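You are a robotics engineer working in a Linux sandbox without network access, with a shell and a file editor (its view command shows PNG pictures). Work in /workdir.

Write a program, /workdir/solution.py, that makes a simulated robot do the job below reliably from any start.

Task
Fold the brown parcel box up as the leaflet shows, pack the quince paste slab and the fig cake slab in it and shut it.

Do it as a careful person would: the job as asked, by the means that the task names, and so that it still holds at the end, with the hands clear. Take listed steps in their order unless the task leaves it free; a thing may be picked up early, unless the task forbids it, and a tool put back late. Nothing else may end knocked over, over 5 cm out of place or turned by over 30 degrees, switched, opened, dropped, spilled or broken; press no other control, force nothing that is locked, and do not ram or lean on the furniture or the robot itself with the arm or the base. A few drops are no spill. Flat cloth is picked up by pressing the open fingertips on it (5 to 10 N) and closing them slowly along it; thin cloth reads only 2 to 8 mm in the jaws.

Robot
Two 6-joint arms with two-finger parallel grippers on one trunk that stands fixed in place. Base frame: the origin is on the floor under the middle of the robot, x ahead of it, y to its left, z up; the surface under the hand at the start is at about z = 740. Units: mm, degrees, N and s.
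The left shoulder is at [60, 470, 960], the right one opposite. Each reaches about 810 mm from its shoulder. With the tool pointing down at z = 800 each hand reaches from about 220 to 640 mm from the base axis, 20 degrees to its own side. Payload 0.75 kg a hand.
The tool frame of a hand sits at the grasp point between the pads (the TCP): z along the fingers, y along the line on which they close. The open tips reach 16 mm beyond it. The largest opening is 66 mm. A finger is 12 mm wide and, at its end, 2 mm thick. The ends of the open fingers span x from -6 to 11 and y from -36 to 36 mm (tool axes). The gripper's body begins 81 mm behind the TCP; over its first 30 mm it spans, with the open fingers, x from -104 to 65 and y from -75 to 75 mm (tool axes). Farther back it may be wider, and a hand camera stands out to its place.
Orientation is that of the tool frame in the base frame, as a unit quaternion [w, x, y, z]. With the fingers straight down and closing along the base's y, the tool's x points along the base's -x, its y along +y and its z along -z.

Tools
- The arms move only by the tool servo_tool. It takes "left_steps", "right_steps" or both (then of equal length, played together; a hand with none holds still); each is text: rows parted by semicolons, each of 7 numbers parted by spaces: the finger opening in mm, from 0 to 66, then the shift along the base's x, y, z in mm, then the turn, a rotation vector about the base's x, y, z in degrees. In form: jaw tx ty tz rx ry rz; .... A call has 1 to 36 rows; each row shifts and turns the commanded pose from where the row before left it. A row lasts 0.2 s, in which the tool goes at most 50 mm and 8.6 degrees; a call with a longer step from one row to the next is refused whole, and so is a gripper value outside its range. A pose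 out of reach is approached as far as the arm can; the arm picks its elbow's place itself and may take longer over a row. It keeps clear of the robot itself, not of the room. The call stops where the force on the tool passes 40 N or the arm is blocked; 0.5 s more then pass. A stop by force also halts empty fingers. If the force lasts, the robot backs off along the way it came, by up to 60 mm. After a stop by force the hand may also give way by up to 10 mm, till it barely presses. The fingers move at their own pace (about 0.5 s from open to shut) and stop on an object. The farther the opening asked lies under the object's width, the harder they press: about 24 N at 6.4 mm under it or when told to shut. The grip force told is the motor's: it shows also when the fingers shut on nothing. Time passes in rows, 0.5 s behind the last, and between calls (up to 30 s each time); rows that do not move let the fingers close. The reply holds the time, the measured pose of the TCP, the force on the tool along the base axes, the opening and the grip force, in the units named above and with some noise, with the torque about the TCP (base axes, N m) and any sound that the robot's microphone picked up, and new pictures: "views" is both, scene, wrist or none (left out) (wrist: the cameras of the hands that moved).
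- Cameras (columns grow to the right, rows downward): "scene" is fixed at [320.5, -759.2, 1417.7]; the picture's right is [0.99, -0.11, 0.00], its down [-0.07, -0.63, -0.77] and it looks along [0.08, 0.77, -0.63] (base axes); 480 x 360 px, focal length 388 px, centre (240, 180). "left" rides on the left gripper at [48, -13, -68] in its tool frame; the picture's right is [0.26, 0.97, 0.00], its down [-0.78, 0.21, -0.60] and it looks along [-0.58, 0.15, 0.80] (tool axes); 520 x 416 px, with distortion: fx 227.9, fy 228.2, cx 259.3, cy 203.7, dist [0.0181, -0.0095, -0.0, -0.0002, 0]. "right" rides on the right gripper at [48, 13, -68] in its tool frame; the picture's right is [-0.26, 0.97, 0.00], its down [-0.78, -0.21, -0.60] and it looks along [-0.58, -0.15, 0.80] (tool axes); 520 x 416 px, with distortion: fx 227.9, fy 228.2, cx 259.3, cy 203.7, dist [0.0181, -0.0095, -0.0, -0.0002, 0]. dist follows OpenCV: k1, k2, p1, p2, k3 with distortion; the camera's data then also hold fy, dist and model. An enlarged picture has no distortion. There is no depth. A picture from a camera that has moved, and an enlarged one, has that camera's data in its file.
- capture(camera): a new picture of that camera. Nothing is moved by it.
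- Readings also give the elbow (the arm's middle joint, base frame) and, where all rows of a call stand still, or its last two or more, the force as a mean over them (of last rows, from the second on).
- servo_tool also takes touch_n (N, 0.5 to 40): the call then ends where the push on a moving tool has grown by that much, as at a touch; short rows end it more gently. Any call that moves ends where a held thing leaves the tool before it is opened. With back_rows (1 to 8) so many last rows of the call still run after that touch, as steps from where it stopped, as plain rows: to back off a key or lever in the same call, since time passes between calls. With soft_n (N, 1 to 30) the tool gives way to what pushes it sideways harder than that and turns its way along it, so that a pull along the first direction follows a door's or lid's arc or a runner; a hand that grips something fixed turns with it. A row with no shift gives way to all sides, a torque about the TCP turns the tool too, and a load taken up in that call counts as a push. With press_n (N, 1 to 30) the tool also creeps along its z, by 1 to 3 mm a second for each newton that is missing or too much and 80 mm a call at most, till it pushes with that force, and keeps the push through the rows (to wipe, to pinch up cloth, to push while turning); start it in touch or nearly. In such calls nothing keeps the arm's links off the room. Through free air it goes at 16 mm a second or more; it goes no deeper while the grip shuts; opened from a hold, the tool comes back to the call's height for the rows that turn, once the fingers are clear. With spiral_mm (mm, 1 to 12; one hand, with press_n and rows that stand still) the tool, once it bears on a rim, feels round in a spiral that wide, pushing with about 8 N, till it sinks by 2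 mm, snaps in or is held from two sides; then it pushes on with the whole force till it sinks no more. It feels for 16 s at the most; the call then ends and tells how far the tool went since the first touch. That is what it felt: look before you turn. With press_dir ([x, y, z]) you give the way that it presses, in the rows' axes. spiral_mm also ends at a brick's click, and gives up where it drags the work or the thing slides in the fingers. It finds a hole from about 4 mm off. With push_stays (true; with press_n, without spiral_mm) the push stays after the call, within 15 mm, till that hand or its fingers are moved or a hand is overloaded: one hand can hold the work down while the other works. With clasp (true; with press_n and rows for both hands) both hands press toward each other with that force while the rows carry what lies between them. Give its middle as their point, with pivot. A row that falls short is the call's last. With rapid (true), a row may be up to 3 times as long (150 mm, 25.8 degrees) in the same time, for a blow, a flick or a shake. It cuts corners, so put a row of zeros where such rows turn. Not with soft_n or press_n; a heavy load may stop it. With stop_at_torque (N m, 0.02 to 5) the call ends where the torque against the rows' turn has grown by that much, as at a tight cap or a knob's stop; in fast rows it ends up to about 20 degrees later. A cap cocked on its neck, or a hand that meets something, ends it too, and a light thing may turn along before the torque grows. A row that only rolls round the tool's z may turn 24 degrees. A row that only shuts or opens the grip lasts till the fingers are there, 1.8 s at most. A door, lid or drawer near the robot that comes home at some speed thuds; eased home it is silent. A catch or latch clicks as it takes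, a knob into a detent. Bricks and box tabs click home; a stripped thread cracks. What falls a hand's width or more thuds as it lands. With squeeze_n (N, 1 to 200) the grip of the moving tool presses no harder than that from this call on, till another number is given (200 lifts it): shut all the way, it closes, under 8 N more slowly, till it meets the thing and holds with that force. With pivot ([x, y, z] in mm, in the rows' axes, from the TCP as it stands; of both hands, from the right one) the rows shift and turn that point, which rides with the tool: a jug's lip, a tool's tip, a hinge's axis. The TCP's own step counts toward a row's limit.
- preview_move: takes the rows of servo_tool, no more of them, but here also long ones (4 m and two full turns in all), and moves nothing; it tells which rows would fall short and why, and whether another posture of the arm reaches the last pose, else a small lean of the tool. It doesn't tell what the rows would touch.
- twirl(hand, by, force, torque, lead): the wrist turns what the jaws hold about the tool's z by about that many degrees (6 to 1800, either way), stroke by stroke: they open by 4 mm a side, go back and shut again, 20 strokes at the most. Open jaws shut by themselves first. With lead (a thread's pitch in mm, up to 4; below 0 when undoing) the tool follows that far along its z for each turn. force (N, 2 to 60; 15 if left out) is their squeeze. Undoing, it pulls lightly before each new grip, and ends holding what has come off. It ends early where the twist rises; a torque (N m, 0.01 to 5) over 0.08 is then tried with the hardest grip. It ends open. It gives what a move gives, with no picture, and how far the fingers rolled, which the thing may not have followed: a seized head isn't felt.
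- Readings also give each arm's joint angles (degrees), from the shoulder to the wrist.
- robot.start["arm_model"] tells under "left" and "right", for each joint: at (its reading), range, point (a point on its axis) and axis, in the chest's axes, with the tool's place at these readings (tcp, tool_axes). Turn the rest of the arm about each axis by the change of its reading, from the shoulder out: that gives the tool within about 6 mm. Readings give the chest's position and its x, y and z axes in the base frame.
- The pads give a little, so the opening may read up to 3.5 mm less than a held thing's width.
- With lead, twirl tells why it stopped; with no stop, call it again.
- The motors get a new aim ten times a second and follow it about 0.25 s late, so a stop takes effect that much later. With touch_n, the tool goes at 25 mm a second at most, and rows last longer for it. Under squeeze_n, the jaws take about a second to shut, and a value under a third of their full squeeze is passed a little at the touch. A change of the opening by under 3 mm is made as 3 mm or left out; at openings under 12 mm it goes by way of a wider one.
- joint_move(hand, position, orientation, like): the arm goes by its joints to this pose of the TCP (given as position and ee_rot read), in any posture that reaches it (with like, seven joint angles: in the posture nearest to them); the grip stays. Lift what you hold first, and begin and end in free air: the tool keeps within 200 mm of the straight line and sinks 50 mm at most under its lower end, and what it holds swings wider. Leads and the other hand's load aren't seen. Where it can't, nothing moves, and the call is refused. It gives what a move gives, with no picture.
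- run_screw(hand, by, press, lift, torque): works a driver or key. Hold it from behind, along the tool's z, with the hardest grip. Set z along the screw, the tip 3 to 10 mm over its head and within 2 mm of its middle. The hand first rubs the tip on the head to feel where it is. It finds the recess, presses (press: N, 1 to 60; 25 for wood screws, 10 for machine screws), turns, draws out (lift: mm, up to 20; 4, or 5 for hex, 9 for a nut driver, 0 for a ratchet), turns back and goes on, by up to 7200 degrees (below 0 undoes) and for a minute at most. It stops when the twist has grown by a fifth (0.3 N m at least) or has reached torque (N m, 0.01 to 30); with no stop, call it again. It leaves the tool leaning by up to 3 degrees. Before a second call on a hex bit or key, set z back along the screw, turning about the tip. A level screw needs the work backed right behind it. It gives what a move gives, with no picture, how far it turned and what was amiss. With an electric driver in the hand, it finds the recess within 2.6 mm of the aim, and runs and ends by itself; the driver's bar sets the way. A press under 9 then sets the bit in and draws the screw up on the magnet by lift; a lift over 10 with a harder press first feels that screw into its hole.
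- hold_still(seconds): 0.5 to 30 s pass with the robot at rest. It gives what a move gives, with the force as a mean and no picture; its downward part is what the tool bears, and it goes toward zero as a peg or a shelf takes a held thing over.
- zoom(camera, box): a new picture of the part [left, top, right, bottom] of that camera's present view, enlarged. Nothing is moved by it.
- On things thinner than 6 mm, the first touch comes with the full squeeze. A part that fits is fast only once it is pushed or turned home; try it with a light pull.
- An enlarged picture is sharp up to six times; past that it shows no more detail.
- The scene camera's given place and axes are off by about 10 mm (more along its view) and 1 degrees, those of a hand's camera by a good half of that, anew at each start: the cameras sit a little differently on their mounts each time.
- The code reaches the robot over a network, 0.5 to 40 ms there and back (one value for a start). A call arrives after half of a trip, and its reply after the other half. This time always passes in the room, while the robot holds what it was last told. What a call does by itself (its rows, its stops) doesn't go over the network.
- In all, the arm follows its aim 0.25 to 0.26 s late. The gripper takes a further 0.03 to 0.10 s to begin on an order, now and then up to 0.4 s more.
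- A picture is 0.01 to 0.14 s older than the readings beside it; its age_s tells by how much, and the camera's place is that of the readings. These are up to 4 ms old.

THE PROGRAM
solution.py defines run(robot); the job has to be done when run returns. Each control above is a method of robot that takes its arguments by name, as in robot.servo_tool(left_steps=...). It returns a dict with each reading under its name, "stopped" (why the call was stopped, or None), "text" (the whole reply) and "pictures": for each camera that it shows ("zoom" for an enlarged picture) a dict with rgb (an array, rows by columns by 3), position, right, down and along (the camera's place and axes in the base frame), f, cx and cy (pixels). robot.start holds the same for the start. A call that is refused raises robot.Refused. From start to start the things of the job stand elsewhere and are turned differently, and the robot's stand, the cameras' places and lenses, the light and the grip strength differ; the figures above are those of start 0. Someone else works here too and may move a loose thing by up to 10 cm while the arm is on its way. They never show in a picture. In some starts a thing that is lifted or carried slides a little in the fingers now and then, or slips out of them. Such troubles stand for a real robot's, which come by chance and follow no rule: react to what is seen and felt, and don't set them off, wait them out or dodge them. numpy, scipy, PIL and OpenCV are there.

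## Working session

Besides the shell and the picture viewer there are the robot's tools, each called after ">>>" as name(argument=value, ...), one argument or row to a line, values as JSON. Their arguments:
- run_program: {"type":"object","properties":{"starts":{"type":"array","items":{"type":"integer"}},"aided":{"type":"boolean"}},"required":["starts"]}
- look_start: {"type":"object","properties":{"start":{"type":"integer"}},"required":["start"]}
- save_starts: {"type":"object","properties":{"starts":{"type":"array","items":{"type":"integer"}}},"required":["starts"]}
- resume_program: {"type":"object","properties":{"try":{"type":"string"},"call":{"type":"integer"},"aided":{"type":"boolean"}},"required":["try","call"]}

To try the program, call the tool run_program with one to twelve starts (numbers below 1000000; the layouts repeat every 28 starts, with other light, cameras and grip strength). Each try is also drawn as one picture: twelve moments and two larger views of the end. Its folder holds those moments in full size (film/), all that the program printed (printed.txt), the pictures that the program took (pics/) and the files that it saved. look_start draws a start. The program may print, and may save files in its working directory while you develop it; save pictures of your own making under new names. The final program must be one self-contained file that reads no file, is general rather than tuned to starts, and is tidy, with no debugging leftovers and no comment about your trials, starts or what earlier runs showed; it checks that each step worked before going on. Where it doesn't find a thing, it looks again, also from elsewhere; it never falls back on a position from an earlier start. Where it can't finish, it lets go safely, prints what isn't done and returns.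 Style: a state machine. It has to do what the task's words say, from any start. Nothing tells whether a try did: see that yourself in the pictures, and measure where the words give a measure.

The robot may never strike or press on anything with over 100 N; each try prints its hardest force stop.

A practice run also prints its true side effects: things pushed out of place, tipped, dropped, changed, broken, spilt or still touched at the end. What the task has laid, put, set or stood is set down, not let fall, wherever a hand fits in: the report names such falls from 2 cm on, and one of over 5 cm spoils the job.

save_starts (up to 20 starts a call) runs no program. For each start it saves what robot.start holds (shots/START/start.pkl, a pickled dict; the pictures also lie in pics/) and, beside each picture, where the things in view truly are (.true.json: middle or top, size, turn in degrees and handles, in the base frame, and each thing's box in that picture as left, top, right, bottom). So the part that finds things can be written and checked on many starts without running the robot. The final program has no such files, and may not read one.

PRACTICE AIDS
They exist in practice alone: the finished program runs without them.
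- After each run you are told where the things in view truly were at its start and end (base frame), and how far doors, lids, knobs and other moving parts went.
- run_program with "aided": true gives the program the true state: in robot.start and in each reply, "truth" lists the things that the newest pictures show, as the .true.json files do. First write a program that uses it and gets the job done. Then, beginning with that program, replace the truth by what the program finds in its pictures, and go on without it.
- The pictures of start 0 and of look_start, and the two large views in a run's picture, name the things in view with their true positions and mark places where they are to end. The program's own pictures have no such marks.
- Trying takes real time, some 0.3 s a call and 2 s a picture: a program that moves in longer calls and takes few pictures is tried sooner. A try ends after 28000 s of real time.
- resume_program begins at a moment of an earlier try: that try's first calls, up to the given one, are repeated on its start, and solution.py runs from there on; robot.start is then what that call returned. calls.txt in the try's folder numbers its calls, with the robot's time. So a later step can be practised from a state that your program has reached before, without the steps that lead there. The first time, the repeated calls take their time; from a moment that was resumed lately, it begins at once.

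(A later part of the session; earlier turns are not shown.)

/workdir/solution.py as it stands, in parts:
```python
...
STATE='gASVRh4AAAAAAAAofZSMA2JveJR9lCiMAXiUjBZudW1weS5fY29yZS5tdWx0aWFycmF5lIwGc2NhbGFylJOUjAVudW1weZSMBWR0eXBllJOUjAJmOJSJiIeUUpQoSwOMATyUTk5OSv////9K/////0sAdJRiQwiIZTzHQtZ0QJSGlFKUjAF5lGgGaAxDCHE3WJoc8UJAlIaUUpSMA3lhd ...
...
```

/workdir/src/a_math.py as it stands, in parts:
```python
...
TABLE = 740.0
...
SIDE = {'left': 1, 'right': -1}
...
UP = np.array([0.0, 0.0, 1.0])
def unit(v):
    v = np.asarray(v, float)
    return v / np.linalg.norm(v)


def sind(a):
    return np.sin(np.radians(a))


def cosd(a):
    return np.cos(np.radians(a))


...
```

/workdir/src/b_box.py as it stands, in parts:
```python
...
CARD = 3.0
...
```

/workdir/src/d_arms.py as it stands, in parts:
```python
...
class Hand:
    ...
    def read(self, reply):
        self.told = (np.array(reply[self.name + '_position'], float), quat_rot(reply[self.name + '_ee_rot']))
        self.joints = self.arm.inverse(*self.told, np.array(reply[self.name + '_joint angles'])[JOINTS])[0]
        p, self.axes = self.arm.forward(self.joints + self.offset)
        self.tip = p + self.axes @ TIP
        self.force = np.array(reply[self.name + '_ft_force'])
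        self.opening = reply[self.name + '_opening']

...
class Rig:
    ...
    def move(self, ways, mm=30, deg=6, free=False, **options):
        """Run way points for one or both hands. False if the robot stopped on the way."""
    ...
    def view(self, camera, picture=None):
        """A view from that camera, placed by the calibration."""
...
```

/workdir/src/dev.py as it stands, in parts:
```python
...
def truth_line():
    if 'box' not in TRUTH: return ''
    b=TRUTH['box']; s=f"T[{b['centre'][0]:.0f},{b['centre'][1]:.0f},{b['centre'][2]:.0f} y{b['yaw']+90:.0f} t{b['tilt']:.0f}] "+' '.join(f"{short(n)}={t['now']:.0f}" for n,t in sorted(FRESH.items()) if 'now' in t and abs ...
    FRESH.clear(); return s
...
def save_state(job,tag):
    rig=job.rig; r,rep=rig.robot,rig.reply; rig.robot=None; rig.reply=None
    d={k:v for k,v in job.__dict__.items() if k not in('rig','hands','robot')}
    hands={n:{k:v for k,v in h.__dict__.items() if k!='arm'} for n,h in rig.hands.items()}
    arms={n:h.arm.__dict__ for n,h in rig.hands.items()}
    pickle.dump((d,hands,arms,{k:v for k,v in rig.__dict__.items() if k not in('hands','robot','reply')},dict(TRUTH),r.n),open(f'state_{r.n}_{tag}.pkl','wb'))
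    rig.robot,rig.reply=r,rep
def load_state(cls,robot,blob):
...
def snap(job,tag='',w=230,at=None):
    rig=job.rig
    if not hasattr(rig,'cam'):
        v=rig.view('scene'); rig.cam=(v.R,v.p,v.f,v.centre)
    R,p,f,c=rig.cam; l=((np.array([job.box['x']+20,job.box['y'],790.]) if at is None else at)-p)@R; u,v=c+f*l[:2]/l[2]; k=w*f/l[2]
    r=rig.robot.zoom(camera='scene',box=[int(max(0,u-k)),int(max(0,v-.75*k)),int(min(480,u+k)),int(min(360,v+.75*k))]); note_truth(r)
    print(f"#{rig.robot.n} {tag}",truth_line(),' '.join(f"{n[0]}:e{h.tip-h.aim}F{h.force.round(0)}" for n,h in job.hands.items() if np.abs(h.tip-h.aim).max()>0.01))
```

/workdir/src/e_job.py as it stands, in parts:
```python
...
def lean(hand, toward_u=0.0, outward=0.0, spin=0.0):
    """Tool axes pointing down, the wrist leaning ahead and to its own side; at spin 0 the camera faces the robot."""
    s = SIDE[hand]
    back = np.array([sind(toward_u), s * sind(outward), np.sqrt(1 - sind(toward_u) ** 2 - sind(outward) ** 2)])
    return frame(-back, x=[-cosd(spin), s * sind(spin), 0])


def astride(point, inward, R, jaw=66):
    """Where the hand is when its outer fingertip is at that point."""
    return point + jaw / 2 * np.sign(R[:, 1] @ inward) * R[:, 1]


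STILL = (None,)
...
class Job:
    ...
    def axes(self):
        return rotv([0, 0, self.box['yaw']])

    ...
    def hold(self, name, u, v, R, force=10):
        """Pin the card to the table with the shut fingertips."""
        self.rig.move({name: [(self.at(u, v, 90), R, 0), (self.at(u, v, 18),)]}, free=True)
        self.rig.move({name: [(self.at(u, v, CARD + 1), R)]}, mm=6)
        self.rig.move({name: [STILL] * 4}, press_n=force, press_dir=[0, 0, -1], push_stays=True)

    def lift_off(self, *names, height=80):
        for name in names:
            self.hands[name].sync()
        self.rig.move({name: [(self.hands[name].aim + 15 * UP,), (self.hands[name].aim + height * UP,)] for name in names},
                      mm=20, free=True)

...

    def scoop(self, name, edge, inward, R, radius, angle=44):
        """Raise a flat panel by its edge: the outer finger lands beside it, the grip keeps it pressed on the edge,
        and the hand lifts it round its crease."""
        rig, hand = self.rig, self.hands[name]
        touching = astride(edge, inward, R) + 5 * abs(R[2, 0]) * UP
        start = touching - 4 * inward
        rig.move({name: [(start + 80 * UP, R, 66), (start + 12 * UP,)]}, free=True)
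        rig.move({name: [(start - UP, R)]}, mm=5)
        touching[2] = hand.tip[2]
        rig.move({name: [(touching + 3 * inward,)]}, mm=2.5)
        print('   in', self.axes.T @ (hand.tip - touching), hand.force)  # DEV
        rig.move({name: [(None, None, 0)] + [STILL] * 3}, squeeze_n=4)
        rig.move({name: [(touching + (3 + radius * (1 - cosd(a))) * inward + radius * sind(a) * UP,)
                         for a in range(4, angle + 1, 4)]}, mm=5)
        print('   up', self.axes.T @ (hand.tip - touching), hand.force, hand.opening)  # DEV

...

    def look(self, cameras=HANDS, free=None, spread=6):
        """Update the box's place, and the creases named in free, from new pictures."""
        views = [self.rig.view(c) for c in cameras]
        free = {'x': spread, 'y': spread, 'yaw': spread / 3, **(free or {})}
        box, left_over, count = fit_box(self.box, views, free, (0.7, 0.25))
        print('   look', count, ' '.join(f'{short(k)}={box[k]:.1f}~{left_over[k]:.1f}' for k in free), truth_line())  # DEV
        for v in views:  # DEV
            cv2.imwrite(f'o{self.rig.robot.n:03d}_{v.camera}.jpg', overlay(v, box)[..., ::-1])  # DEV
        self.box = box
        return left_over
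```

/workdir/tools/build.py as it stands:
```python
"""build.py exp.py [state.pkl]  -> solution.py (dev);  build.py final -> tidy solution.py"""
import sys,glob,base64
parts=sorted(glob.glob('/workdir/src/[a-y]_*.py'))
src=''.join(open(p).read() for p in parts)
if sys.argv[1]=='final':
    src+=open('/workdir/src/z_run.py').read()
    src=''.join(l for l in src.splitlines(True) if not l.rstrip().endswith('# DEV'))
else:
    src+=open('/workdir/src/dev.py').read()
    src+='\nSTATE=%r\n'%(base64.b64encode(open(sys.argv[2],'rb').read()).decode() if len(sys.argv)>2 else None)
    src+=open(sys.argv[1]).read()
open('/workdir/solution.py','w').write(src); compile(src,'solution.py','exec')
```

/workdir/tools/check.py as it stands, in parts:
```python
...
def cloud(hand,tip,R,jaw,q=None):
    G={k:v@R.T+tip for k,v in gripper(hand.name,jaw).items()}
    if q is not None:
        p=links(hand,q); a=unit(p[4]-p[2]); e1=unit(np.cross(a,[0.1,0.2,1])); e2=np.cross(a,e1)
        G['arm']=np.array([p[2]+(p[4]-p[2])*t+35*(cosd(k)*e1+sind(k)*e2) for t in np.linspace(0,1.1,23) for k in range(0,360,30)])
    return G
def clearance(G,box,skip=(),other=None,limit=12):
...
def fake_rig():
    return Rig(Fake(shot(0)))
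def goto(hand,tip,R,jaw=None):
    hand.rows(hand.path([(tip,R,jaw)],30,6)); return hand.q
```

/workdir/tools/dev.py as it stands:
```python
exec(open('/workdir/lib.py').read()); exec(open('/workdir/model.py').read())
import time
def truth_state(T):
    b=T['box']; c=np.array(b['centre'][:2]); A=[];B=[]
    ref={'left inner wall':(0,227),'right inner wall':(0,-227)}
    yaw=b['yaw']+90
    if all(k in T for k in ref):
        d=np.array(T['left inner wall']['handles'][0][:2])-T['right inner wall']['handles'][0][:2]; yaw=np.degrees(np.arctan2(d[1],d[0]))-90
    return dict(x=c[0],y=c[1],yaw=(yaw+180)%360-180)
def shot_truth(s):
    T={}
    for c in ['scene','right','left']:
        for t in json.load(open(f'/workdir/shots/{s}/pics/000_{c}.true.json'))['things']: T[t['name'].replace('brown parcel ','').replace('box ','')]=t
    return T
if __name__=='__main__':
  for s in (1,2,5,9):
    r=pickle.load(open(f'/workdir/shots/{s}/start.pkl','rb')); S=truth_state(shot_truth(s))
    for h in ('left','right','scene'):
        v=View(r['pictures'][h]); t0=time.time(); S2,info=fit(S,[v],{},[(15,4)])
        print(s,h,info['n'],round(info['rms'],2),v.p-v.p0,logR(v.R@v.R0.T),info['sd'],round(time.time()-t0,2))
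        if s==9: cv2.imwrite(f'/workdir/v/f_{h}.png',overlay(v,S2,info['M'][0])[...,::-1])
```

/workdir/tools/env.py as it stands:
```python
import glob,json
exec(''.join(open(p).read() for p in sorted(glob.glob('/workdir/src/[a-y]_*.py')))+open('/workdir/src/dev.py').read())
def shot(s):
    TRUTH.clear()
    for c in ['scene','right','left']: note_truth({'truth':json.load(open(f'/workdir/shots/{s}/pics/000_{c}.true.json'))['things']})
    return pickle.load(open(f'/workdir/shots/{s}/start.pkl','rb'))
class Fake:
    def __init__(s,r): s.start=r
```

>>> resume_program(
  try="017_start0",
  call=9,
  aided=true,
)

```text
start 0: the program ran to its end; ended at 93 s after 53 calls; force stops 1, the hardest at 44 N; side effects: none; picture: runs/027_start0/film.png
truly, at the start (base frame, mm): brown parcel box middle [331.0, 38.0, 741.0], turned -89.0 degrees; quince paste slab middle [463.0, 295.0, 750.0], turned -106.0 degrees; brown parcel box inside top [335.0, 38.0, 743.0], turned -89.0 degrees; fig cake slab middle [377.0, -335.0, 750.0], turned -114.0 degrees; brown parcel box left back ear middle [416.0, 160.0, 741.0], turned to 0.0 degrees (shut 90.0, open 0.0); brown parcel box right wall top middle [334.0, -129.0, 741.0], turned to 0.0 degrees (shut 90.0, open 0.0); brown parcel box right inner wall middle [335.0, -164.0, 741.0], turned to 0.0 degrees (shut 90.0, open 0.0); brown parcel box left wall top middle [327.0, 205.0, 741.0], turned to 0.0 degrees (shut 90.0, open 0.0); brown parcel box left inner wall middle [326.0, 240.0, 741.0], turned to 0.0 degrees (shut 90.0, open 0.0); brown parcel box right outer wall middle [334.0, -93.0, 741.0], turned to -0.0 degrees (shut 90.0, open 0.0); brown parcel box left outer wall middle [328.0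, 169.0, 741.0], turned to -0.0 degrees (shut 90.0, open 0.0); brown parcel box right front ear middle [246.0, -84.0, 741.0], turned to -0.0 degrees (shut 90.0, open 0.0); brown parcel box left lid wing middle [505.0, 153.0, 741.0], turned to 0.0 degrees (shut 90.0, open 0.0); brown parcel box right back ear middle [421.0, -80.0, 741.0], turned to 0.0 degrees (shut 90.0, open 0.0); brown parcel box left front ear middle [241.0, 156.0, 741.0], turned to -0.0 degrees (shut 90.0, open 0.0); brown parcel box back wall middle [420.0, 40.0, 741.0], turned to -0.0 degrees (shut 90.0, open 0.0)
truly, at the end (base frame, mm): brown parcel box middle [349.0, -16.0, 742.0], turned -90.0 degrees; quince paste slab middle [463.0, 295.0, 750.0], turned -106.0 degrees; brown parcel box inside top [353.0, -16.0, 743.0], turned -90.0 degrees; fig cake slab middle [377.0, -335.0, 750.0], turned -114.0 degrees; brown parcel box left inner wall middle [350.0, 182.0, 757.0], turned to 23.9 degrees (shut 90.0, open 0.0); brown parcel box back wall middle [439.0, -16.0, 742.0], turned to -0.0 degrees (shut 90.0, open 0.0); brown parcel box front wall middle [261.0, -16.0, 742.0], turned to 0.0 degrees (shut 90.0, open 0.0); brown parcel box left wall top middle [350.0, 151.0, 742.0], turned to 3.5 degrees (shut 90.0, open 0.0); brown parcel box right outer wall middle [349.0, -147.0, 742.0], turned to 0.0 degrees (shut 90.0, open 0.0); brown parcel box left outer wall middle [350.0, 115.0, 742.0], turned to 0.0 degrees (shut 90.0, open 0.0); brown parcel box right back ear middle [437.0, -136.0, 742.0], turned to 0.0 degrees (shut 90.0, open 0.0); brown parcel box right front ear middle [261.0, -136.0, 742.0], turned to 0.0 degrees (shut 90.0, open 0.0); brown parcel box left back ear middle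 [437.0, 102.0, 751.0], turned to 23.2 degrees (shut 90.0, open 0.0); brown parcel box right wall top middle [349.0, -183.0, 742.0], turned to 0.0 degrees (shut 90.0, open 0.0); brown parcel box left front ear middle [262.0, 104.0, 742.0], turned to 0.0 degrees (shut 90.0, open 0.0); brown parcel box lid middle [526.0, -17.0, 742.0], turned to 0.0 degrees (shut 90.0, open 0.0)
truly, parts that move: brown parcel box left back ear turns from 90 (shut) to 0 (open) degrees: 0 at the start, 0 to 53.9 on the way, 23.2 at the end; brown parcel box right wall top turns from 90 (shut) to 0 (open) degrees: 0 at the start, 0 to 0.1 on the way, 0 at the end; brown parcel box right inner wall turns from 90 (shut) to 0 (open) degrees: 0 at the start, 0 to 0 on the way, -0 at the end; brown parcel box left wall top turns from 90 (shut) to 0 (open) degrees: 0 at the start, 0 to 16.4 on the way, 3.5 at the end; brown parcel box left inner wall turns from 90 (shut) to 0 (open) degrees: 0 at the start, 0 to 44.4 on the way, 23.9 at the end; brown parcel box right outer wall turns from 90 (shut) to 0 (open) degrees: -0 at the start, -0 to 0.1 on the way, 0 at the end; brown parcel box left outer wall turns from 90 (shut) to 0 (open) degrees: -0 at the start, -0 to -0 on the way, 0 at the end; brown parcel box right front ear turns from 90 (shut) to 0 (open) degrees: -0 at the start, -0 to -0 on the way, 0 at the end
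   look 260 x=338.4~0.8 y=7.5~0.7 yaw=0.8~0.2 T[336,8,742 y1 t0] 
   look 116 x=341.5~1.1 y=10.5~0.9 yaw=0.7~0.3 T[339,11,742 y1 t0] 
   in [-0.   1.   0.1] [-6.1  8.1  4.4]
   up [  2.9 -13.2  38.7] [-1.7  7.3  3.3] 48.7
#27 scooped [2.9 4.4 2.6] [-2.  7.  3.] 48.7 T[341,12,742 y1 t0] lbe=54
#29 110 [-1.1  0.4 -1.9] [-6.  5.  1.] 65.9 T[341,12,742 y1 t0] lbe=23
#31 160 [-0.7 -0.2 -2.6] [-6.  6.  3.] 65.9 T[341,12,742 y1 t0] lbe=23
#33 176 [-0.2  0.1 -1.8] [-6.  6.  2.] 65.9 T[341,12,742 y1 t0] lbe=23
#35 184 [ 0.3 -0.5  3.3] [-7.  8.  9.] 65.9 T[341,12,742 y1 t0] lbe=23
#38 rest [0. 0. 0.] [ 6. -5. -2.] 65.9 T[341,12,742 y1 t0] lbe=23
   look 122 x=343.5~1.3 y=13.9~0.8 yaw=-0.5~0.3 T[342,14,741 y0 t0] lbe=23
   in [1.8 4.5 0.1] [-13.9  17.8  21.6]
   up [  4.2 -15.8  41.4] [-1.8  8.1 -1.3] 57.5
#50 scooped [ 4.2  4.6 -1.6] [-2.  8. -1.] 57.5 T[343,9,741 y0 t0] lbe=23 li=24 lt=16
NOTE stopped in row 7 (left hand): the force on the tool passed its limit at 44 N (the readings are from after the stop); the commanded pose is now the measured one ['stopped in row 7 (left hand): the force on the tool passed its limit at 44 N (the readings are from after the stop); the commanded pose is now the mea']
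#52 110 [0. 0. 0.] [ 2. -1.  1.] 65.9 T[348,0,741 y-1 t0] lbe=23 li=44 lt=8
#54 160 [-1.5  3.2 -4.8] [-3.  4.  2.] 65.9 T[349,-14,742 y0 t0] lbe=23 li=24 lt=4
#56 176 [-1.8  3.  -5.1] [-4.  4.  2.] 65.9 T[349,-14,742 y0 t0] lbe=23 li=24 lt=4
#58 184 [-1.   1.7  0.2] [-4.  6. 10.] 65.9 T[350,-16,742 y0 t0] lbe=23 li=24 lt=4
#61 rest [0. 0. 0.] [ 5. -4. -3.] 65.9 T[350,-16,742 y0 t0] lbe=23 li=24 lt=4
```

```bash
cd /workdir; python3 - <<'EOF'
s=open('/workdir/src/e_job.py').read()
a=s.index("    def scoop(self"); b=s.index("    def look(self")
new='''    def scoop(self, name, fold, R):
        """Give a flat panel a first bend: the outer finger lands beside its edge, the grip keeps it pressed on the
        edge, and the hand lifts it round its crease."""
        rig, hand = self.rig, self.hands[name]
        shift = astride(fold.inward, R) + (5 * abs(R[2, 0]) - CARD / 2) * UP
        start = fold.at(0) + shift - 4 * fold.inward
        rig.move({name: [(start + 80 * UP, R, 66), (start + 12 * UP,)]}, free=True)
        rig.move({name: [(start - UP, R)]}, mm=5)
        shift += (hand.tip[2] - start[2]) * UP + 3 * fold.inward
        rig.move({name: [(fold.at(0) + shift,)]}, mm=2.5)
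        print('   in', self.axes.T @ (hand.tip - hand.aim), hand.force)  # DEV
        rig.move({name: [(None, None, 0)] + [STILL] * 3}, squeeze_n=4)
        rig.move({name: [(fold.at(a) + shift,) for a in range(4, 53, 4)]}, mm=5)
        print('   up', self.axes.T @ (hand.tip - hand.aim), hand.force, hand.opening)  # DEV
        rig.move({name: [(None, None, 66), STILL, (hand.aim - 30 * fold.inward + 20 * UP,), STILL]}, free=True)

    def pinch_up(self, name, fold, R, angle, depth=15):
        """Get the outer finger under a bent panel's edge and raise the panel until it lies between the pads."""
        rig, hand = self.rig, self.hands[name]
        along, across = R[:, 2], unit(astride(fold.inward, R))
        upright = np.degrees(np.arctan2(-along[2], along @ fold.inward))
        under = fold.at(angle, side=1) + 27 * across
        depth = min(depth, (under[2] - 33 * across[2] - TABLE - 3) / -along[2])
        start = under + depth * along
        rig.move({name: [(start - 12 * fold.inward + 35 * UP, R, 66), (start - 12 * fold.inward + 5 * UP,), (start,)]}, mm=8)
        rig.move({name: [(None, None, 0)] + [STILL] * 3}, squeeze_n=4)
        print('   under', self.axes.T @ (hand.tip - hand.aim), hand.force, hand.opening)  # DEV
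        way = []
        for a in np.linspace(angle, upright, 11)[1:]:
            edge = fold.at(a)
            way.append((edge + depth * along + min(27, (fold.crease - edge) @ across) * across,))
        rig.move({name: way + [STILL] * 3}, mm=7)
        print('   pinched', self.axes.T @ (hand.tip - hand.aim), hand.force, hand.opening)  # DEV
        return upright, fold.length - depth

    def fold_over(self, name, fold, R, radius, angles):
        """The outer fingertip pushes the panel round its crease."""
        self.rig.move({name: [(fold.at(a, radius, 1) + astride(fold.inward, R, jaw), R, jaw) for a, jaw in angles] + [STILL]}, mm=8)

'''
s=s[:a]+new+s[b:]
a=s.index("def astride"); b=s.index("STILL = ")
s=s[:a]+'''def astride(inward, R, jaw=66):
    """From the outer fingertip to the middle between the tips."""
    return jaw / 2 * np.sign(R[:, 1] @ inward) * R[:, 1]


class Fold:
    """A panel that turns up from the table about a level crease."""

    def __init__(self, crease, inward, length):
        self.crease, self.inward, self.length = crease, inward, length

    def at(self, angle, radius=None, side=0):
        """Point in the panel (side 0) or on its outer face (side 1), at its edge unless a radius is given."""
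        radial = sind(angle) * UP - cosd(angle) * self.inward
        outer = -cosd(angle) * UP - sind(angle) * self.inward
        return self.crease + (self.length if radius is None else radius) * radial + side * CARD / 2 * outer


'''+s[b:]
open('/workdir/src/e_job.py','w').write(s)
EOF
cat >> src/dev.py <<'EOF'
def peek(job,name,tag=''):
    job.rig.view(name); h=job.hands[name]; print(f'#{job.rig.robot.n}',tag,job.axes.T@(h.tip-h.aim),h.force.round(0),h.opening,truth_line())
EOF
cat > exp.py <<'EOF'
def run(robot):
    job=load_state(Job,robot,STATE); rig=job.rig; L=job.hands['left']; A=job.axes
    for u,vc,r,tilt,panel in ((88,95,52,30,'left back ear'),(0,168,63.8,30,'left inner')):
        R=A@lean('left',0,tilt)
        rig.move({'left':[(job.at(u,vc+r-17,90),R,66)]},free=True)
        job.hold('right',u,-35,A@lean('right',0,25,0)); job.look(['left']); A=job.axes
        F=lambda:Fold(job.at(u,vc,1.5),job.axes@[0,-1,0],r)
        job.scoop('left',F(),R); job.box[panel]=20; job.look(['left'],{panel:15})
        up,rf=job.pinch_up('left',F(),R,job.box[panel]); peek(job,'left','pinched')
        job.fold_over('left',F(),R,rf,[(up+4*i,10+8*i) for i in range(8)]); peek(job,'left','open')
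        for angles in (range(100,161,10),(170,176),(184,)):
            job.fold_over('left',F(),R,rf,[(a,66) for a in angles]); peek(job,'left',angles[-1])
        job.fold_over('left',F(),R,rf,[(a,66) for a in range(170,59,-10)])
        rig.move({'left':[(L.aim+A@[0,25,60],)]},free=True); peek(job,'left','rest'); job.box[panel]=88
        job.lift_off('right')
EOF
ls runs/027_start0/*.pkl; python3 tools/build.py exp.py runs/027_start0/state_*_dragged.pkl
```

```text
runs/027_start0/state_16_dragged.pkl
```

>>> resume_program(
  try="027_start0",
  call=16,
  aided=true,
)

```text
start 0: the program ran to its end; ended at 130 s after 56 calls; force stops 0; side effects: none; picture: runs/028_start0/film.png
truly, at the start (base frame, mm): brown parcel box middle [331.0, 38.0, 741.0], turned -89.0 degrees; quince paste slab middle [463.0, 295.0, 750.0], turned -106.0 degrees; brown parcel box inside top [335.0, 38.0, 743.0], turned -89.0 degrees; fig cake slab middle [377.0, -335.0, 750.0], turned -114.0 degrees; brown parcel box left back ear middle [416.0, 160.0, 741.0], turned to 0.0 degrees (shut 90.0, open 0.0); brown parcel box right wall top middle [334.0, -129.0, 741.0], turned to 0.0 degrees (shut 90.0, open 0.0); brown parcel box right inner wall middle [335.0, -164.0, 741.0], turned to 0.0 degrees (shut 90.0, open 0.0); brown parcel box left wall top middle [327.0, 205.0, 741.0], turned to 0.0 degrees (shut 90.0, open 0.0); brown parcel box left inner wall middle [326.0, 240.0, 741.0], turned to 0.0 degrees (shut 90.0, open 0.0); brown parcel box right outer wall middle [334.0, -93.0, 741.0], turned to -0.0 degrees (shut 90.0, open 0.0); brown parcel box left outer wall middle [328.0, 169.0, 741.0], turned to -0.0 degrees (shut 90.0, open 0.0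); brown parcel box right front ear middle [246.0, -84.0, 741.0], turned to -0.0 degrees (shut 90.0, open 0.0); brown parcel box left lid wing middle [505.0, 153.0, 741.0], turned to 0.0 degrees (shut 90.0, open 0.0); brown parcel box right back ear middle [421.0, -80.0, 741.0], turned to 0.0 degrees (shut 90.0, open 0.0); brown parcel box left front ear middle [241.0, 156.0, 741.0], turned to -0.0 degrees (shut 90.0, open 0.0); brown parcel box back wall middle [420.0, 40.0, 741.0], turned to -0.0 degrees (shut 90.0, open 0.0)
truly, at the end (base frame, mm): brown parcel box middle [341.0, 9.0, 741.0], turned -90.0 degrees; quince paste slab middle [463.0, 295.0, 750.0], turned -106.0 degrees; brown parcel box inside top [345.0, 9.0, 743.0], turned -90.0 degrees; fig cake slab middle [377.0, -335.0, 750.0], turned -114.0 degrees; brown parcel box back wall middle [430.0, 9.0, 742.0], turned to 0.0 degrees (shut 90.0, open 0.0); brown parcel box right outer wall middle [342.0, -122.0, 742.0], turned to 0.1 degrees (shut 90.0, open 0.0); brown parcel box front wall middle [253.0, 8.0, 742.0], turned to 0.0 degrees (shut 90.0, open 0.0); brown parcel box right back ear middle [429.0, -111.0, 742.0], turned to 0.0 degrees (shut 90.0, open 0.0); brown parcel box right front ear middle [254.0, -112.0, 742.0], turned to 0.0 degrees (shut 90.0, open 0.0); brown parcel box left inner wall middle [341.0, 211.0, 742.0], turned to -0.0 degrees (shut 90.0, open 0.0); brown parcel box right wall top middle [342.0, -158.0, 742.0], turned to 0.1 degrees (shut 90.0, open 0.0); brown parcel box left wall top middle [341.0, 175.0, 742.0], turned to 0.0 degrees (shut 90.0, open 0.0); brown parcel box left outer wall middle [341.0, 140.0, 742.0], turned to 0.0 degrees (shut 90.0, open 0.0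); brown parcel box right inner wall middle [342.0, -193.0, 742.0], turned to -0.0 degrees (shut 90.0, open 0.0); brown parcel box lid middle [518.0, 9.0, 742.0], turned to -0.0 degrees (shut 90.0, open 0.0); brown parcel box left back ear middle [429.0, 129.0, 742.0], turned to 0.1 degrees (shut 90.0, open 0.0)
truly, parts that move: brown parcel box left back ear turns from 90 (shut) to 0 (open) degrees: 0 at the start, 0 to 0.1 on the way, 0.1 at the end; brown parcel box right wall top turns from 90 (shut) to 0 (open) degrees: 0 at the start, 0 to 0.1 on the way, 0.1 at the end; brown parcel box right inner wall turns from 90 (shut) to 0 (open) degrees: 0 at the start, 0 to 0 on the way, -0 at the end; brown parcel box left wall top turns from 90 (shut) to 0 (open) degrees: 0 at the start, -0.3 to 0.1 on the way, 0 at the end; brown parcel box left inner wall turns from 90 (shut) to 0 (open) degrees: 0 at the start, -0.2 to 0 on the way, -0 at the end; brown parcel box right outer wall turns from 90 (shut) to 0 (open) degrees: -0 at the start, -0 to 0.1 on the way, 0.1 at the end; brown parcel box left outer wall turns from 90 (shut) to 0 (open) degrees: -0 at the start, -0 to 0.5 on the way, 0 at the end; brown parcel box right front ear turns from 90 (shut) to 0 (open) degrees: -0 at the start, -0 to -0 on the way, 0 at the end
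   look 118 x=341.5~1.1 y=10.3~0.9 yaw=0.7~0.3 T[339,11,742 y1 t0] 
   in [ 0.8  3.6 -0.2] [-7.6  9.6  5.1]
   up [-0.7 -1.3 -2.6] [ 1.1  0.5 -3.3] 23.0
   look 116 x=342.3~1.1 y=10.2~0.8 yaw=0.7~0.3 lbe=0.2~2.1 T[339,11,742 y1 t0] 
   under [ 0.7 -1.4  4.4] [-5.2  1.9  2.5] 0.0
   pinched [-0.4  0.7  0.5] [ 4.6 -1.9 -4. ] 0.0
#32 pinched [-0.4  0.7  0.5] [ 5. -2. -4.] 0.0 T[339,11,742 y1 t0] 
#34 open [ 0.8 -0.5  2.7] [-7.  5.  0.] 65.9 T[339,11,742 y1 t0] 
#36 160 [4.9 4.5 0.8] [-5. 11.  4.] 65.2 T[340,11,742 y1 t0] 
#38 176 [4.4 2.  4.4] [-7. 12.  7.] 65.0 T[340,11,742 y1 t0] 
#40 184 [ 6.8  0.4 12.1] [-8. 14. 12.] 65.1 T[340,11,742 y1 t0] 
#43 rest [0. 0. 0.] [ 6. -4. -2.] 65.9 T[341,11,742 y1 t0] 
   look 132 x=343.0~1.3 y=12.8~0.8 yaw=-0.2~0.3 T[341,12,741 y0 t0] 
   in [ 2.4  7.4 -0.1] [-10.2  18.2  19.8]
   up [ 2.8 -1.5  0.2] [-1.2  1.4 -3.5] 27.7
   look 126 x=344.0~1.3 y=10.7~0.8 yaw=-0.4~0.3 li=-0.1~1.1 T[342,10,741 y0 t0] 
   under [-0.6 -1.9  0.1] [-0.2  1.4  1.8] 0.0
   pinched [-2.4  0.8  0.7] [ 4.5 -3.1 -4.3] 0.0
#60 pinched [-2.4  0.8  0.7] [ 4. -3. -4.] 0.0 T[342,10,741 y0 t0] 
#62 open [-1.3  0.9 -2.1] [-4.  4.  1.] 65.9 T[342,10,741 y0 t0] 
#64 160 [-1.   2.5 -3.1] [-4.  4.  3.] 65.9 T[342,10,741 y0 t0] 
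#66 176 [-1.8  2.7 -2.4] [-3.  4.  2.] 65.9 T[342,10,741 y0 t0] 
#68 184 [-1.1  1.2  5.5] [-12.  18.  23.] 65.9 T[342,10,741 y0 t0] 
#71 rest [0. 0. 0.] [-1.  1. -4.] 65.9 T[342,10,741 y0 t0]
```

```bash
cd /workdir; python3 - <<'EOF'
s=open('/workdir/src/e_job.py').read()
a=s.index("        shift = astride(fold.inward, R) + (5"); b=s.index("    def pinch_up(self")
new='''        shift = astride(fold.inward, R) + (5 * abs(R[2, 0]) - CARD / 2 + 0.3) * UP
        start = fold.at(0) + shift - 4 * fold.inward
        rig.move({name: [(start + 80 * UP, R, 66), (start + 15 * UP,)]}, free=True)
        rig.move({name: [(start + 4 * UP, R), STILL]}, mm=5, free=True)
        rig.move({name: [(start, R)]}, mm=2)
        print('   down', self.axes.T @ (hand.tip - hand.aim), hand.force)  # DEV
        rig.move({name: [(None, None, 0), STILL]}, squeeze_n=9)
        finger = hand.tip - astride(fold.inward, R, hand.opening)
        print('   in', self.axes.T @ (finger - fold.at(0)), hand.force, hand.opening, rig.reply[name + '_gripper_force'])  # DEV
        shift = start - fold.at(0)
        rig.move({name: [(fold.at(a) + shift + 3 * fold.inward * min(1, a / 8),) for a in (1, 2, 4, 8, *range(14, 51, 6))]}, mm=8, squeeze_n=5)
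        print('   up', self.axes.T @ (hand.tip - hand.aim), hand.force, hand.opening)  # DEV
        rig.move({name: [(None, None, 66), STILL, (hand.aim - 30 * fold.inward + 20 * UP,), STILL]}, free=True)

'''
s=s[:a]+new+s[b:]
s=s.replace('''    def fold_over(self, name, fold, R, radius, angles):''','''    def fold_over(self, name, fold, radius, angles):''').replace("R, jaw) for a, jaw in angles]","R, jaw) for a, R, jaw in angles]")
open('/workdir/src/e_job.py','w').write(s)
EOF
cat > exp.py <<'EOF'
def run(robot):
    job=load_state(Job,robot,STATE); rig=job.rig; L=job.hands['left']; A=job.axes
    for u,vc,r,tilt,panel in ((88,95,52,8,'left back ear'),(0,168,63.8,8,'left inner')):
        R=A@lean('left',0,tilt); T=lambda t:A@lean('left',0,t)
        rig.move({'left':[(job.at(u,vc+r-17,90),R,66)]},free=True)
        job.hold('right',u,-35,A@lean('right',0,25,0)); job.look(['left']); A=job.axes
        F=lambda:Fold(job.at(u,vc,1.5),job.axes@[0,-1,0],r)
        job.scoop('left',F(),R); job.box[panel]=20; job.look(['left'],{panel:15})
        if job.box[panel]>8:
            up,rf=job.pinch_up('left',F(),R,job.box[panel]); peek(job,'left','pinched')
            job.fold_over('left',F(),rf,[(up+3*i,T(tilt+3*i),10+6*i) for i in range(8)]); peek(job,'left','open')
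            for angles in (range(110,161,10),(170,176),(184,)):
                job.fold_over('left',F(),rf,[(a,T(30),52) for a in angles]); peek(job,'left',angles[-1])
            job.fold_over('left',F(),rf,[(a,T(30),52) for a in range(170,59,-10)])
            rig.move({'left':[(L.aim+A@[0,25,60],)]},free=True); peek(job,'left','rest'); job.box[panel]=88
        job.lift_off('right')
EOF
python3 tools/build.py exp.py runs/027_start0/state_*_dragged.pkl
```

```text
(no output)
```

>>> resume_program(
  try="027_start0",
  call=16,
  aided=true,
)

```text
start 0: the program ran to its end; ended at 121 s after 56 calls; force stops 0; side effects: none; picture: runs/029_start0/film.png
truly, at the start (base frame, mm): brown parcel box middle [331.0, 38.0, 741.0], turned -89.0 degrees; quince paste slab middle [463.0, 295.0, 750.0], turned -106.0 degrees; brown parcel box inside top [335.0, 38.0, 743.0], turned -89.0 degrees; fig cake slab middle [377.0, -335.0, 750.0], turned -114.0 degrees; brown parcel box left back ear middle [416.0, 160.0, 741.0], turned to 0.0 degrees (shut 90.0, open 0.0); brown parcel box right wall top middle [334.0, -129.0, 741.0], turned to 0.0 degrees (shut 90.0, open 0.0); brown parcel box right inner wall middle [335.0, -164.0, 741.0], turned to 0.0 degrees (shut 90.0, open 0.0); brown parcel box left wall top middle [327.0, 205.0, 741.0], turned to 0.0 degrees (shut 90.0, open 0.0); brown parcel box left inner wall middle [326.0, 240.0, 741.0], turned to 0.0 degrees (shut 90.0, open 0.0); brown parcel box right outer wall middle [334.0, -93.0, 741.0], turned to -0.0 degrees (shut 90.0, open 0.0); brown parcel box left outer wall middle [328.0, 169.0, 741.0], turned to -0.0 degrees (shut 90.0, open 0.0); brown parcel box right front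 ear middle [246.0, -84.0, 741.0], turned to -0.0 degrees (shut 90.0, open 0.0); brown parcel box left lid wing middle [505.0, 153.0, 741.0], turned to 0.0 degrees (shut 90.0, open 0.0); brown parcel box right back ear middle [421.0, -80.0, 741.0], turned to 0.0 degrees (shut 90.0, open 0.0); brown parcel box left front ear middle [241.0, 156.0, 741.0], turned to -0.0 degrees (shut 90.0, open 0.0); brown parcel box back wall middle [420.0, 40.0, 741.0], turned to -0.0 degrees (shut 90.0, open 0.0)
truly, at the end (base frame, mm): brown parcel box middle [345.0, 0.0, 742.0], turned -90.0 degrees; quince paste slab middle [463.0, 295.0, 750.0], turned -106.0 degrees; brown parcel box inside top [349.0, 0.0, 743.0], turned -90.0 degrees; fig cake slab middle [377.0, -335.0, 750.0], turned -114.0 degrees; brown parcel box left inner wall middle [345.0, 166.0, 775.0], turned to 86.2 degrees (shut 90.0, open 0.0); brown parcel box back wall middle [434.0, -1.0, 742.0], turned to -0.0 degrees (shut 90.0, open 0.0); brown parcel box right outer wall middle [345.0, -131.0, 742.0], turned to 0.0 degrees (shut 90.0, open 0.0); brown parcel box front wall middle [256.0, 0.0, 742.0], turned to 0.0 degrees (shut 90.0, open 0.0); brown parcel box left wall top middle [345.0, 166.0, 742.0], turned to 10.5 degrees (shut 90.0, open 0.0); brown parcel box right back ear middle [433.0, -121.0, 742.0], turned to 0.1 degrees (shut 90.0, open 0.0); brown parcel box left outer wall middle [345.0, 131.0, 742.0], turned to 0.0 degrees (shut 90.0, open 0.0); brown parcel box right front ear middle [257.0, -120.0, 742.0], turned to 0.1 degrees (shut 90.0, open 0.0); brown parcel box right wall top middle [345.0, -167.0, 742.0], turned to 0.1 degrees (shut 90.0, open 0.0); brown parcel box left back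 ear middle [433.0, 92.0, 766.0], turned to 95.7 degrees (shut 90.0, open 0.0); brown parcel box left front ear middle [258.0, 120.0, 742.0], turned to 0.0 degrees (shut 90.0, open 0.0); brown parcel box right inner wall middle [345.0, -203.0, 742.0], turned to -0.0 degrees (shut 90.0, open 0.0)
truly, parts that move: brown parcel box left back ear turns from 90 (shut) to 0 (open) degrees: 0 at the start, 0 to 172 on the way, 95.7 at the end; brown parcel box right wall top turns from 90 (shut) to 0 (open) degrees: 0 at the start, 0 to 0.1 on the way, 0.1 at the end; brown parcel box right inner wall turns from 90 (shut) to 0 (open) degrees: 0 at the start, 0 to 0 on the way, -0 at the end; brown parcel box left wall top turns from 90 (shut) to 0 (open) degrees: 0 at the start, 0 to 25.9 on the way, 10.5 at the end; brown parcel box left inner wall turns from 90 (shut) to 0 (open) degrees: 0 at the start, 0 to 154.1 on the way, 86.2 at the end; brown parcel box right outer wall turns from 90 (shut) to 0 (open) degrees: -0 at the start, -0 to 0.1 on the way, 0 at the end; brown parcel box left outer wall turns from 90 (shut) to 0 (open) degrees: -0 at the start, -0 to 11.3 on the way, 0 at the end; brown parcel box right front ear turns from 90 (shut) to 0 (open) degrees: -0 at the start, -0 to 0.1 on the way, 0.1 at the end
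   look 101 x=341.1~1.1 y=11.0~1.1 yaw=0.5~0.3 T[339,11,742 y1 t0] 
   down [ 0.2 -0.4  0.5] [-5.5  5.8  1.7]
   in [ 7.  -4.1 -1.1] [-2.3 12.1  2.3] 28.3 5.8
   up [7.2 7.6 2.9] [-3.6 10.3  8.7] 26.7
   look 106 x=345.9~1.0 y=8.3~0.9 yaw=-0.3~0.3 lbe=25.7~1.2 T[343,9,742 y0 t0] lbe=25
   under [ 1.9 -0.5  3.8] [-5.1  4.2  1.9] 16.2
NOTE stopped in row 4 (left hand): the held thing left the tool; the commanded pose is now the measured one ['stopped in row 4 (left hand): the held thing left the tool; the commanded pose is now the measured one']
   pinched [0. 0. 0.] [-1.9  1.  -3.5] 2.5
#32 pinched [0. 0. 0.] [-2.  1. -4.] 2.5 T[343,10,742 y1 t0] lbe=80
#34 open [-0.7  3.9 -7.3] [ 7. -4. -3.] 52.2 T[343,10,742 y1 t0] lbe=102
#36 160 [ 0.1  1.2 -1.7] [-5.  6.  2.] 52.1 T[343,10,742 y1 t0] lbe=164
#38 176 [0.8 0.6 3.3] [-9. 13. 11.] 52.5 T[343,10,742 y1 t0] lbe=172
#40 184 [1.6 0.3 8.7] [-9. 14. 16.] 52.6 T[343,10,742 y0 t0] lbe=172
#43 rest [0. 0. 0.] [ 6. -5. -2.] 51.9 T[343,10,742 y0 t0] lbe=96
   look 90 x=344.5~1.3 y=11.2~1.0 yaw=-0.8~0.3 T[343,11,741 y0 t0] lbe=96
   down [-1.5  0.3 -0.1] [ 1.9 -1.1  1.8]
   in [-1.7 -0.4 -2.2] [-0.3 12.6 13. ] 38.1 7.5
   up [0.7 3.7 1.2] [-4.6  8.1  3.1] 30.9
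   look 80 x=346.3~1.3 y=1.8~1.0 yaw=-0.9~0.3 li=17.1~0.9 T[346,1,741 y0 t0] lbe=96 li=16
   under [0.7 3.  0.5] [-2.   7.5  4.1] 44.0
   pinched [-1.   0.6  0.4] [ 1.4  0.1 -0.1] 3.4
#60 pinched [-1.   0.6  0.4] [ 1.  0. -0.] 3.4 T[346,2,741 y0 t0] lbe=96 li=50 lo=11 lt=16
#62 open [-0.5  2.3 -2.8] [ 5. -2. -2.] 51.9 T[346,2,741 y0 t0] lbe=96 li=79 lo=9 lt=16
#64 160 [-0.1  1.8 -0. ] [-3.  6.  4.] 51.7 T[346,2,741 y0 t0] lbe=96 li=148 lt=14
#66 176 [-0.3  1.6  0.8] [-3.  6.  5.] 51.7 T[346,2,741 y0 t0] lbe=96 li=154 lt=26
#68 184 [0.3 0.6 7.1] [-10.  13.  19.] 51.5 T[346,2,741 y0 t0] lbe=96 li=154 lt=26
#71 rest [0. 0. 0.] [ 2. -2. -4.] 51.5 T[346,2,741 y0 t0] lbe=96 li=86 lt=10
```

```bash
cd /workdir
python3 - <<'EOF'
s=open('/workdir/src/e_job.py').read()
a=s.index("        rig.move({name: [(None, None, 0), STILL]}, squeeze_n=9)"); b=s.index("    def look(self")
new='''        rig.move({name: [(None, None, 0), STILL]}, squeeze_n=4)
        finger = hand.tip - astride(fold.inward, R, hand.opening)
        print('   in', self.axes.T @ (finger - fold.at(0)), hand.force, hand.opening, rig.reply[name + '_gripper_force'])  # DEV
        shift = start - fold.at(0)
        rig.move({name: [(fold.at(a) + shift + 3 * fold.inward * min(1, a / 8),) for a in (1, 2, 4, 8, *range(14, 51, 6))]}, mm=8)
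        print('   up', self.axes.T @ (hand.tip - hand.aim), hand.force, hand.opening)  # DEV
        rig.move({name: [(None, None, 66), STILL, (hand.aim - 12 * fold.inward + 30 * UP,), STILL]}, free=True)

    def fold_over(self, name, fold, R, rest, peak, jaw, depth=15):
        """Get the outer finger under a bent panel's edge, push the panel round to the peak and ease it back."""
        rig, hand = self.rig, self.hands[name]
        along, shift = R[:, 2], astride(fold.inward, R, jaw)
        flush = np.degrees(np.arctan2(-along[2], along @ fold.inward))
        first = min(depth, (fold.at(rest, side=1)[2] - TABLE - 4) / -along[2])

        def place(a):
            deep = np.interp(a, [rest + 15, flush], [first, depth])
            return shift + (fold.at(a, side=1) + deep * along if a < flush else fold.at(a, fold.length - deep, 1))

        start = place(rest) - 3 * fold.inward
        rig.move({name: [(start - 10 * fold.inward + 45 * UP, R, jaw), (start - 10 * fold.inward + 8 * UP,), STILL]}, free=True)
        way = [(start - 10 * fold.inward,), (start,)]
        way += [(place(a) - np.interp(a, [rest, flush], [3, 0]) * fold.inward,) for a in np.arange(rest + 5, peak - 4, 8)]
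        rig.move({name: way + [(place(peak),), STILL]}, mm=8)
        peek(self, name, 'peak')  # DEV
        rig.move({name: [(place(a),) for a in np.arange(peak - 10, flush, -12)]
                  + [(place(flush) - 8 * fold.inward,), (place(flush) - 8 * fold.inward - 45 * along,), STILL]}, mm=15, free=True)

'''
s=s[:a]+new+s[b:]
open('/workdir/src/e_job.py','w').write(s)
EOF
cat > /tmp/c.py <<'EOF'
exec(open('/workdir/tools/check.py').read())
rig=fake_rig(); L,Rr=rig.hands['left'],rig.hands['right']
job=Job.__new__(Job); job.box={'x':340,'y':0,'yaw':0}
for hl,hs,hu in ((25,-90,75),(25,0,85),(30,-90,85)):
  Rh=lean('right',0,hl,hs); goto(Rr,job.at(hu,0,60),Rh); q=goto(Rr,job.at(hu,0,3),Rh); H=cloud(Rr,job.at(hu,0,3),Rh,0,q); print('holder',q.round(0))
  for out,spin in ((20,-90),(10,-90),(20,90)):
    R=lean('left',-8,out,spin); F=Fold(job.at(-56.5,0,1.5),np.array([1.,0,0]),65)
    for a,r in ((0,69),(40,65),(90,50),(165,50)):
        p=F.at(a,r,1)+astride(F.inward,R); q=goto(L,p,R)
        print(' ',out,spin,a,q.round(0),clearance(cloud(L,p,R,66,q),{**job.box,'front':a},skip=('front',),other=H))
EOF
python3 /tmp/c.py
```

```text
holder [ 47.  50.  74.  27.  40. 118.]
  20 -90 0 [ 68.  36. 103.  -0.  20. 157.] f+/table:-2 f-/base:6 rail/platform:7 f-/table:8
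  20 -90 40 [ 66.  31. 101.   2.  27. 153.] 
  20 -90 90 [ 60.  33.  94.   5.  31. 144.] f-/other:10
  20 -90 165 [ 55.  41.  87.   9.  31. 136.] f-/other:-11 rail/other:-9 cam/other:-5 f+/base:11
  10 -90 0 [ 70.  39.  93.  -7.  36. 164.] f+/table:-1 f-/base:6 rail/platform:8 f-/table:8
  10 -90 40 [ 68.  35.  91.  -5.  42. 161.] 
  10 -90 90 [ 62.  37.  84.  -3.  46. 154.] f-/other:5
  10 -90 165 [ 57.  45.  77.  -2.  45. 148.] f-/other:-12 rail/other:-10 cam/other:-10 body/other:9 f+/base:12
REACH left [344.6  -0.  757.9] 4.3 [ 58.  44.  80.   1.  44. 175.]
  20 90 0 [ 68.  36. 102.  -0.  20. 175.] f-/table:-2 f+/base:6 rail/platform:7 f+/table:8
  20 90 40 [ 66.  32.  99.   1.  27. 175.] 
  20 90 90 [ 61.  34.  93.   5.  32. 175.] f+/other:6
  20 90 165 [ 56.  42.  85.   9.  32. 175.] f+/other:-12 rail/other:-11 block/other:-1 f-/base:11
holder [46. 52. 70. 26. 43. 29.]
SINGULAR left [340.7   0.  757.6] 0.0 [58. 40. 89.  8. 30. -4.]
  20 -90 0 [ 68.  36. 103.  -0.  20. 157.] f+/table:-2 f-/base:6 rail/platform:7 f-/table:8
  20 -90 40 [ 66.  31. 101.   2.  27. 153.] 
  20 -90 90 [ 60.  33.  94.   5.  31. 144.] f-/other:4
  20 -90 165 [ 55.  41.  87.   9.  31. 136.] rail/other:-11 f-/other:-10 cam/other:-1 f+/base:11
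  10 -90 0 [ 70.  39.  93.  -7.  36. 164.] f+/table:-1 f-/base:6 rail/platform:8 f-/table:8
  10 -90 40 [ 68.  35.  91.  -5.  42. 161.] 
  10 -90 90 [ 62.  37.  84.  -3.  46. 154.] f-/other:-1
  10 -90 165 [ 57.  45.  77.  -2.  45. 148.] f-/other:-12 rail/other:-11 cam/other:-9 body/other:7 f+/base:12
  20 90 0 [ 68.  36. 102.  -0.  20. 175.] f-/table:-2 f+/base:6 rail/platform:7 f+/table:8
  20 90 40 [ 66.  32.  99.   1.  27. 175.] 
  20 90 90 [ 61.  34.  93.   5.  32. 175.] f+/other:0
  20 90 165 [ 56.  42.  85.   9.  32. 175.] rail/other:-11 f+/other:-11 f-/base:11 body/other:12
holder [ 45.  51.  76.  36.  37. 109.]
  20 -90 0 [ 68.  36. 103.  -0.  20. 157.] f+/table:-2 f-/base:6 rail/platform:7 f-/table:8
  20 -90 40 [ 66.  31. 101.   2.  27. 153.] 
  20 -90 90 [ 60.  33.  94.   5.  31. 144.] 
  20 -90 165 [ 55.  41.  87.   9.  31. 136.] f-/other:-5 rail/other:-2 cam/other:7 f+/base:11
  10 -90 0 [ 70.  39.  93.  -7.  36. 164.] f+/table:-1 f-/base:6 rail/platform:8 f-/table:8
  10 -90 40 [ 68.  35.  91.  -5.  42. 161.] 
  10 -90 90 [ 62.  37.  84.  -3.  46. 154.] 
  10 -90 165 [ 57.  45.  77.  -2.  45. 148.] rail/other:-8 f-/other:-8 cam/other:-6 f+/base:12
  20 90 0 [ 68.  36. 102.  -0.  20. 175.] f-/table:-2 f+/base:6 rail/platform:7 f+/table:8
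  20 90 40 [ 66.  32.  99.   1.  27. 175.] 
  20 90 90 [ 61.  34.  93.   5.  32. 175.] 
  20 90 165 [ 56.  42.  85.   9.  32. 175.] f+/other:-8 rail/other:-5 block/other:10 f-/base:11
```

```bash
cd /workdir; python3 - <<'EOF'
s=open('/workdir/src/e_job.py').read()
a=s.index("    def fold_over(self"); b=s.index("    def look(self")
new='''    def fold_over(self, name, fold, R, rest, peak, depth=15):
        """Get the outer finger under a bent panel's edge, push the panel round to the peak and ease it back."""
        rig, hand, along = self.rig, self.hands[name], R[:, 2]
        flush = np.degrees(np.arctan2(-along[2], along @ fold.inward))
        first = min(depth, (fold.at(rest, side=1)[2] - TABLE - 4) / -along[2])

        def place(a, gap=0.0, height=0.0, jaw=None):
            deep = np.interp(a, [rest + 15, max(flush, rest + 16)], [first, depth])
            finger = fold.at(a, side=1) + deep * along if a < flush else fold.at(a, fold.length - deep, 1)
            jaw = jaw or np.interp(a, [80, 120], [66, 32])
            return finger + astride(fold.inward, R, jaw) - gap * fold.inward + height * UP, R, jaw

        rig.move({name: [place(rest, 13, 55), place(rest, 13, 8), STILL]}, free=True)
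        way = [place(rest, 13), place(rest, 3)]
        way += [place(a, np.interp(a, [rest, rest + 40], [3, 0])) for a in np.arange(rest + 5, peak - 4, 8)]
        rig.move({name: way + [place(peak), STILL]}, mm=9, squeeze_n=10)
        peek(self, name, 'peak')  # DEV
        way = [place(a, jaw=32) for a in np.arange(peak - 10, 84, -14)]
        rig.move({name: way + [place(82, jaw=32), place(82, 0, 30, 32), place(82, 10, 60), STILL]}, mm=15, free=True)

'''
s=s[:a]+new+s[b:]
open('/workdir/src/e_job.py','w').write(s)
EOF
cat > exp.py <<'EOF'
def run(robot):
    job=load_state(Job,robot,STATE); rig=job.rig; A=job.axes
    R=A@lean('left',-8,8,90)
    rig.move({'left':[(job.at(-60,60,120),A@lean('left',0,8,45),66),(job.at(-85,20,90),R,66)]},free=True)
    job.hold('right',95,10,A@lean('right',5,28,0)); job.look(['left'])
    F=lambda:Fold(job.at(-56.5,25,1.5),job.axes@[1,0,0],65)
    job.scoop('left',F(),R); job.box['front']=20; job.look(['left'],{'front':15})
    if job.box['front']<8: return
    job.fold_over('left',F(),R,job.box['front'],162); job.box['front']=90; job.look(['left'],{'front':15})
    for side,other in (('left','right'),('right','left')):
      s=SIDE[side]
      job.lift_off('right','left')
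      for u,vc,r,panel,peak in ((88,95,52,'back ear',163),(0,168,63.8,'inner',178)):
        panel=side+' '+panel
        rig.move({side:[(job.at(u,s*(vc+r-17),110),A@lean(side,0,8),66)]},free=True)
        job.hold(other,u+(15 if u==0 else 0),-s*35,A@lean(other,0,28,0)); job.look([side]); A=job.axes
        F=lambda:Fold(job.at(u,s*vc,1.5),job.axes@[0,-s,0],r)
        job.scoop(side,F(),A@lean(side,0,8)); job.box[panel]=20; job.look([side],{panel:15})
        if job.box[panel]>8:
            job.fold_over(side,F(),A@lean(side,0,25),job.box[panel],peak); job.box[panel]=90; job.look([side],{panel:15})
        job.lift_off(other,height=100)
    save_state(job,'prefolded'); snap(job)
EOF
python3 tools/build.py exp.py runs/027_start0/state_*_dragged.pkl
```

```text
(no output)
```

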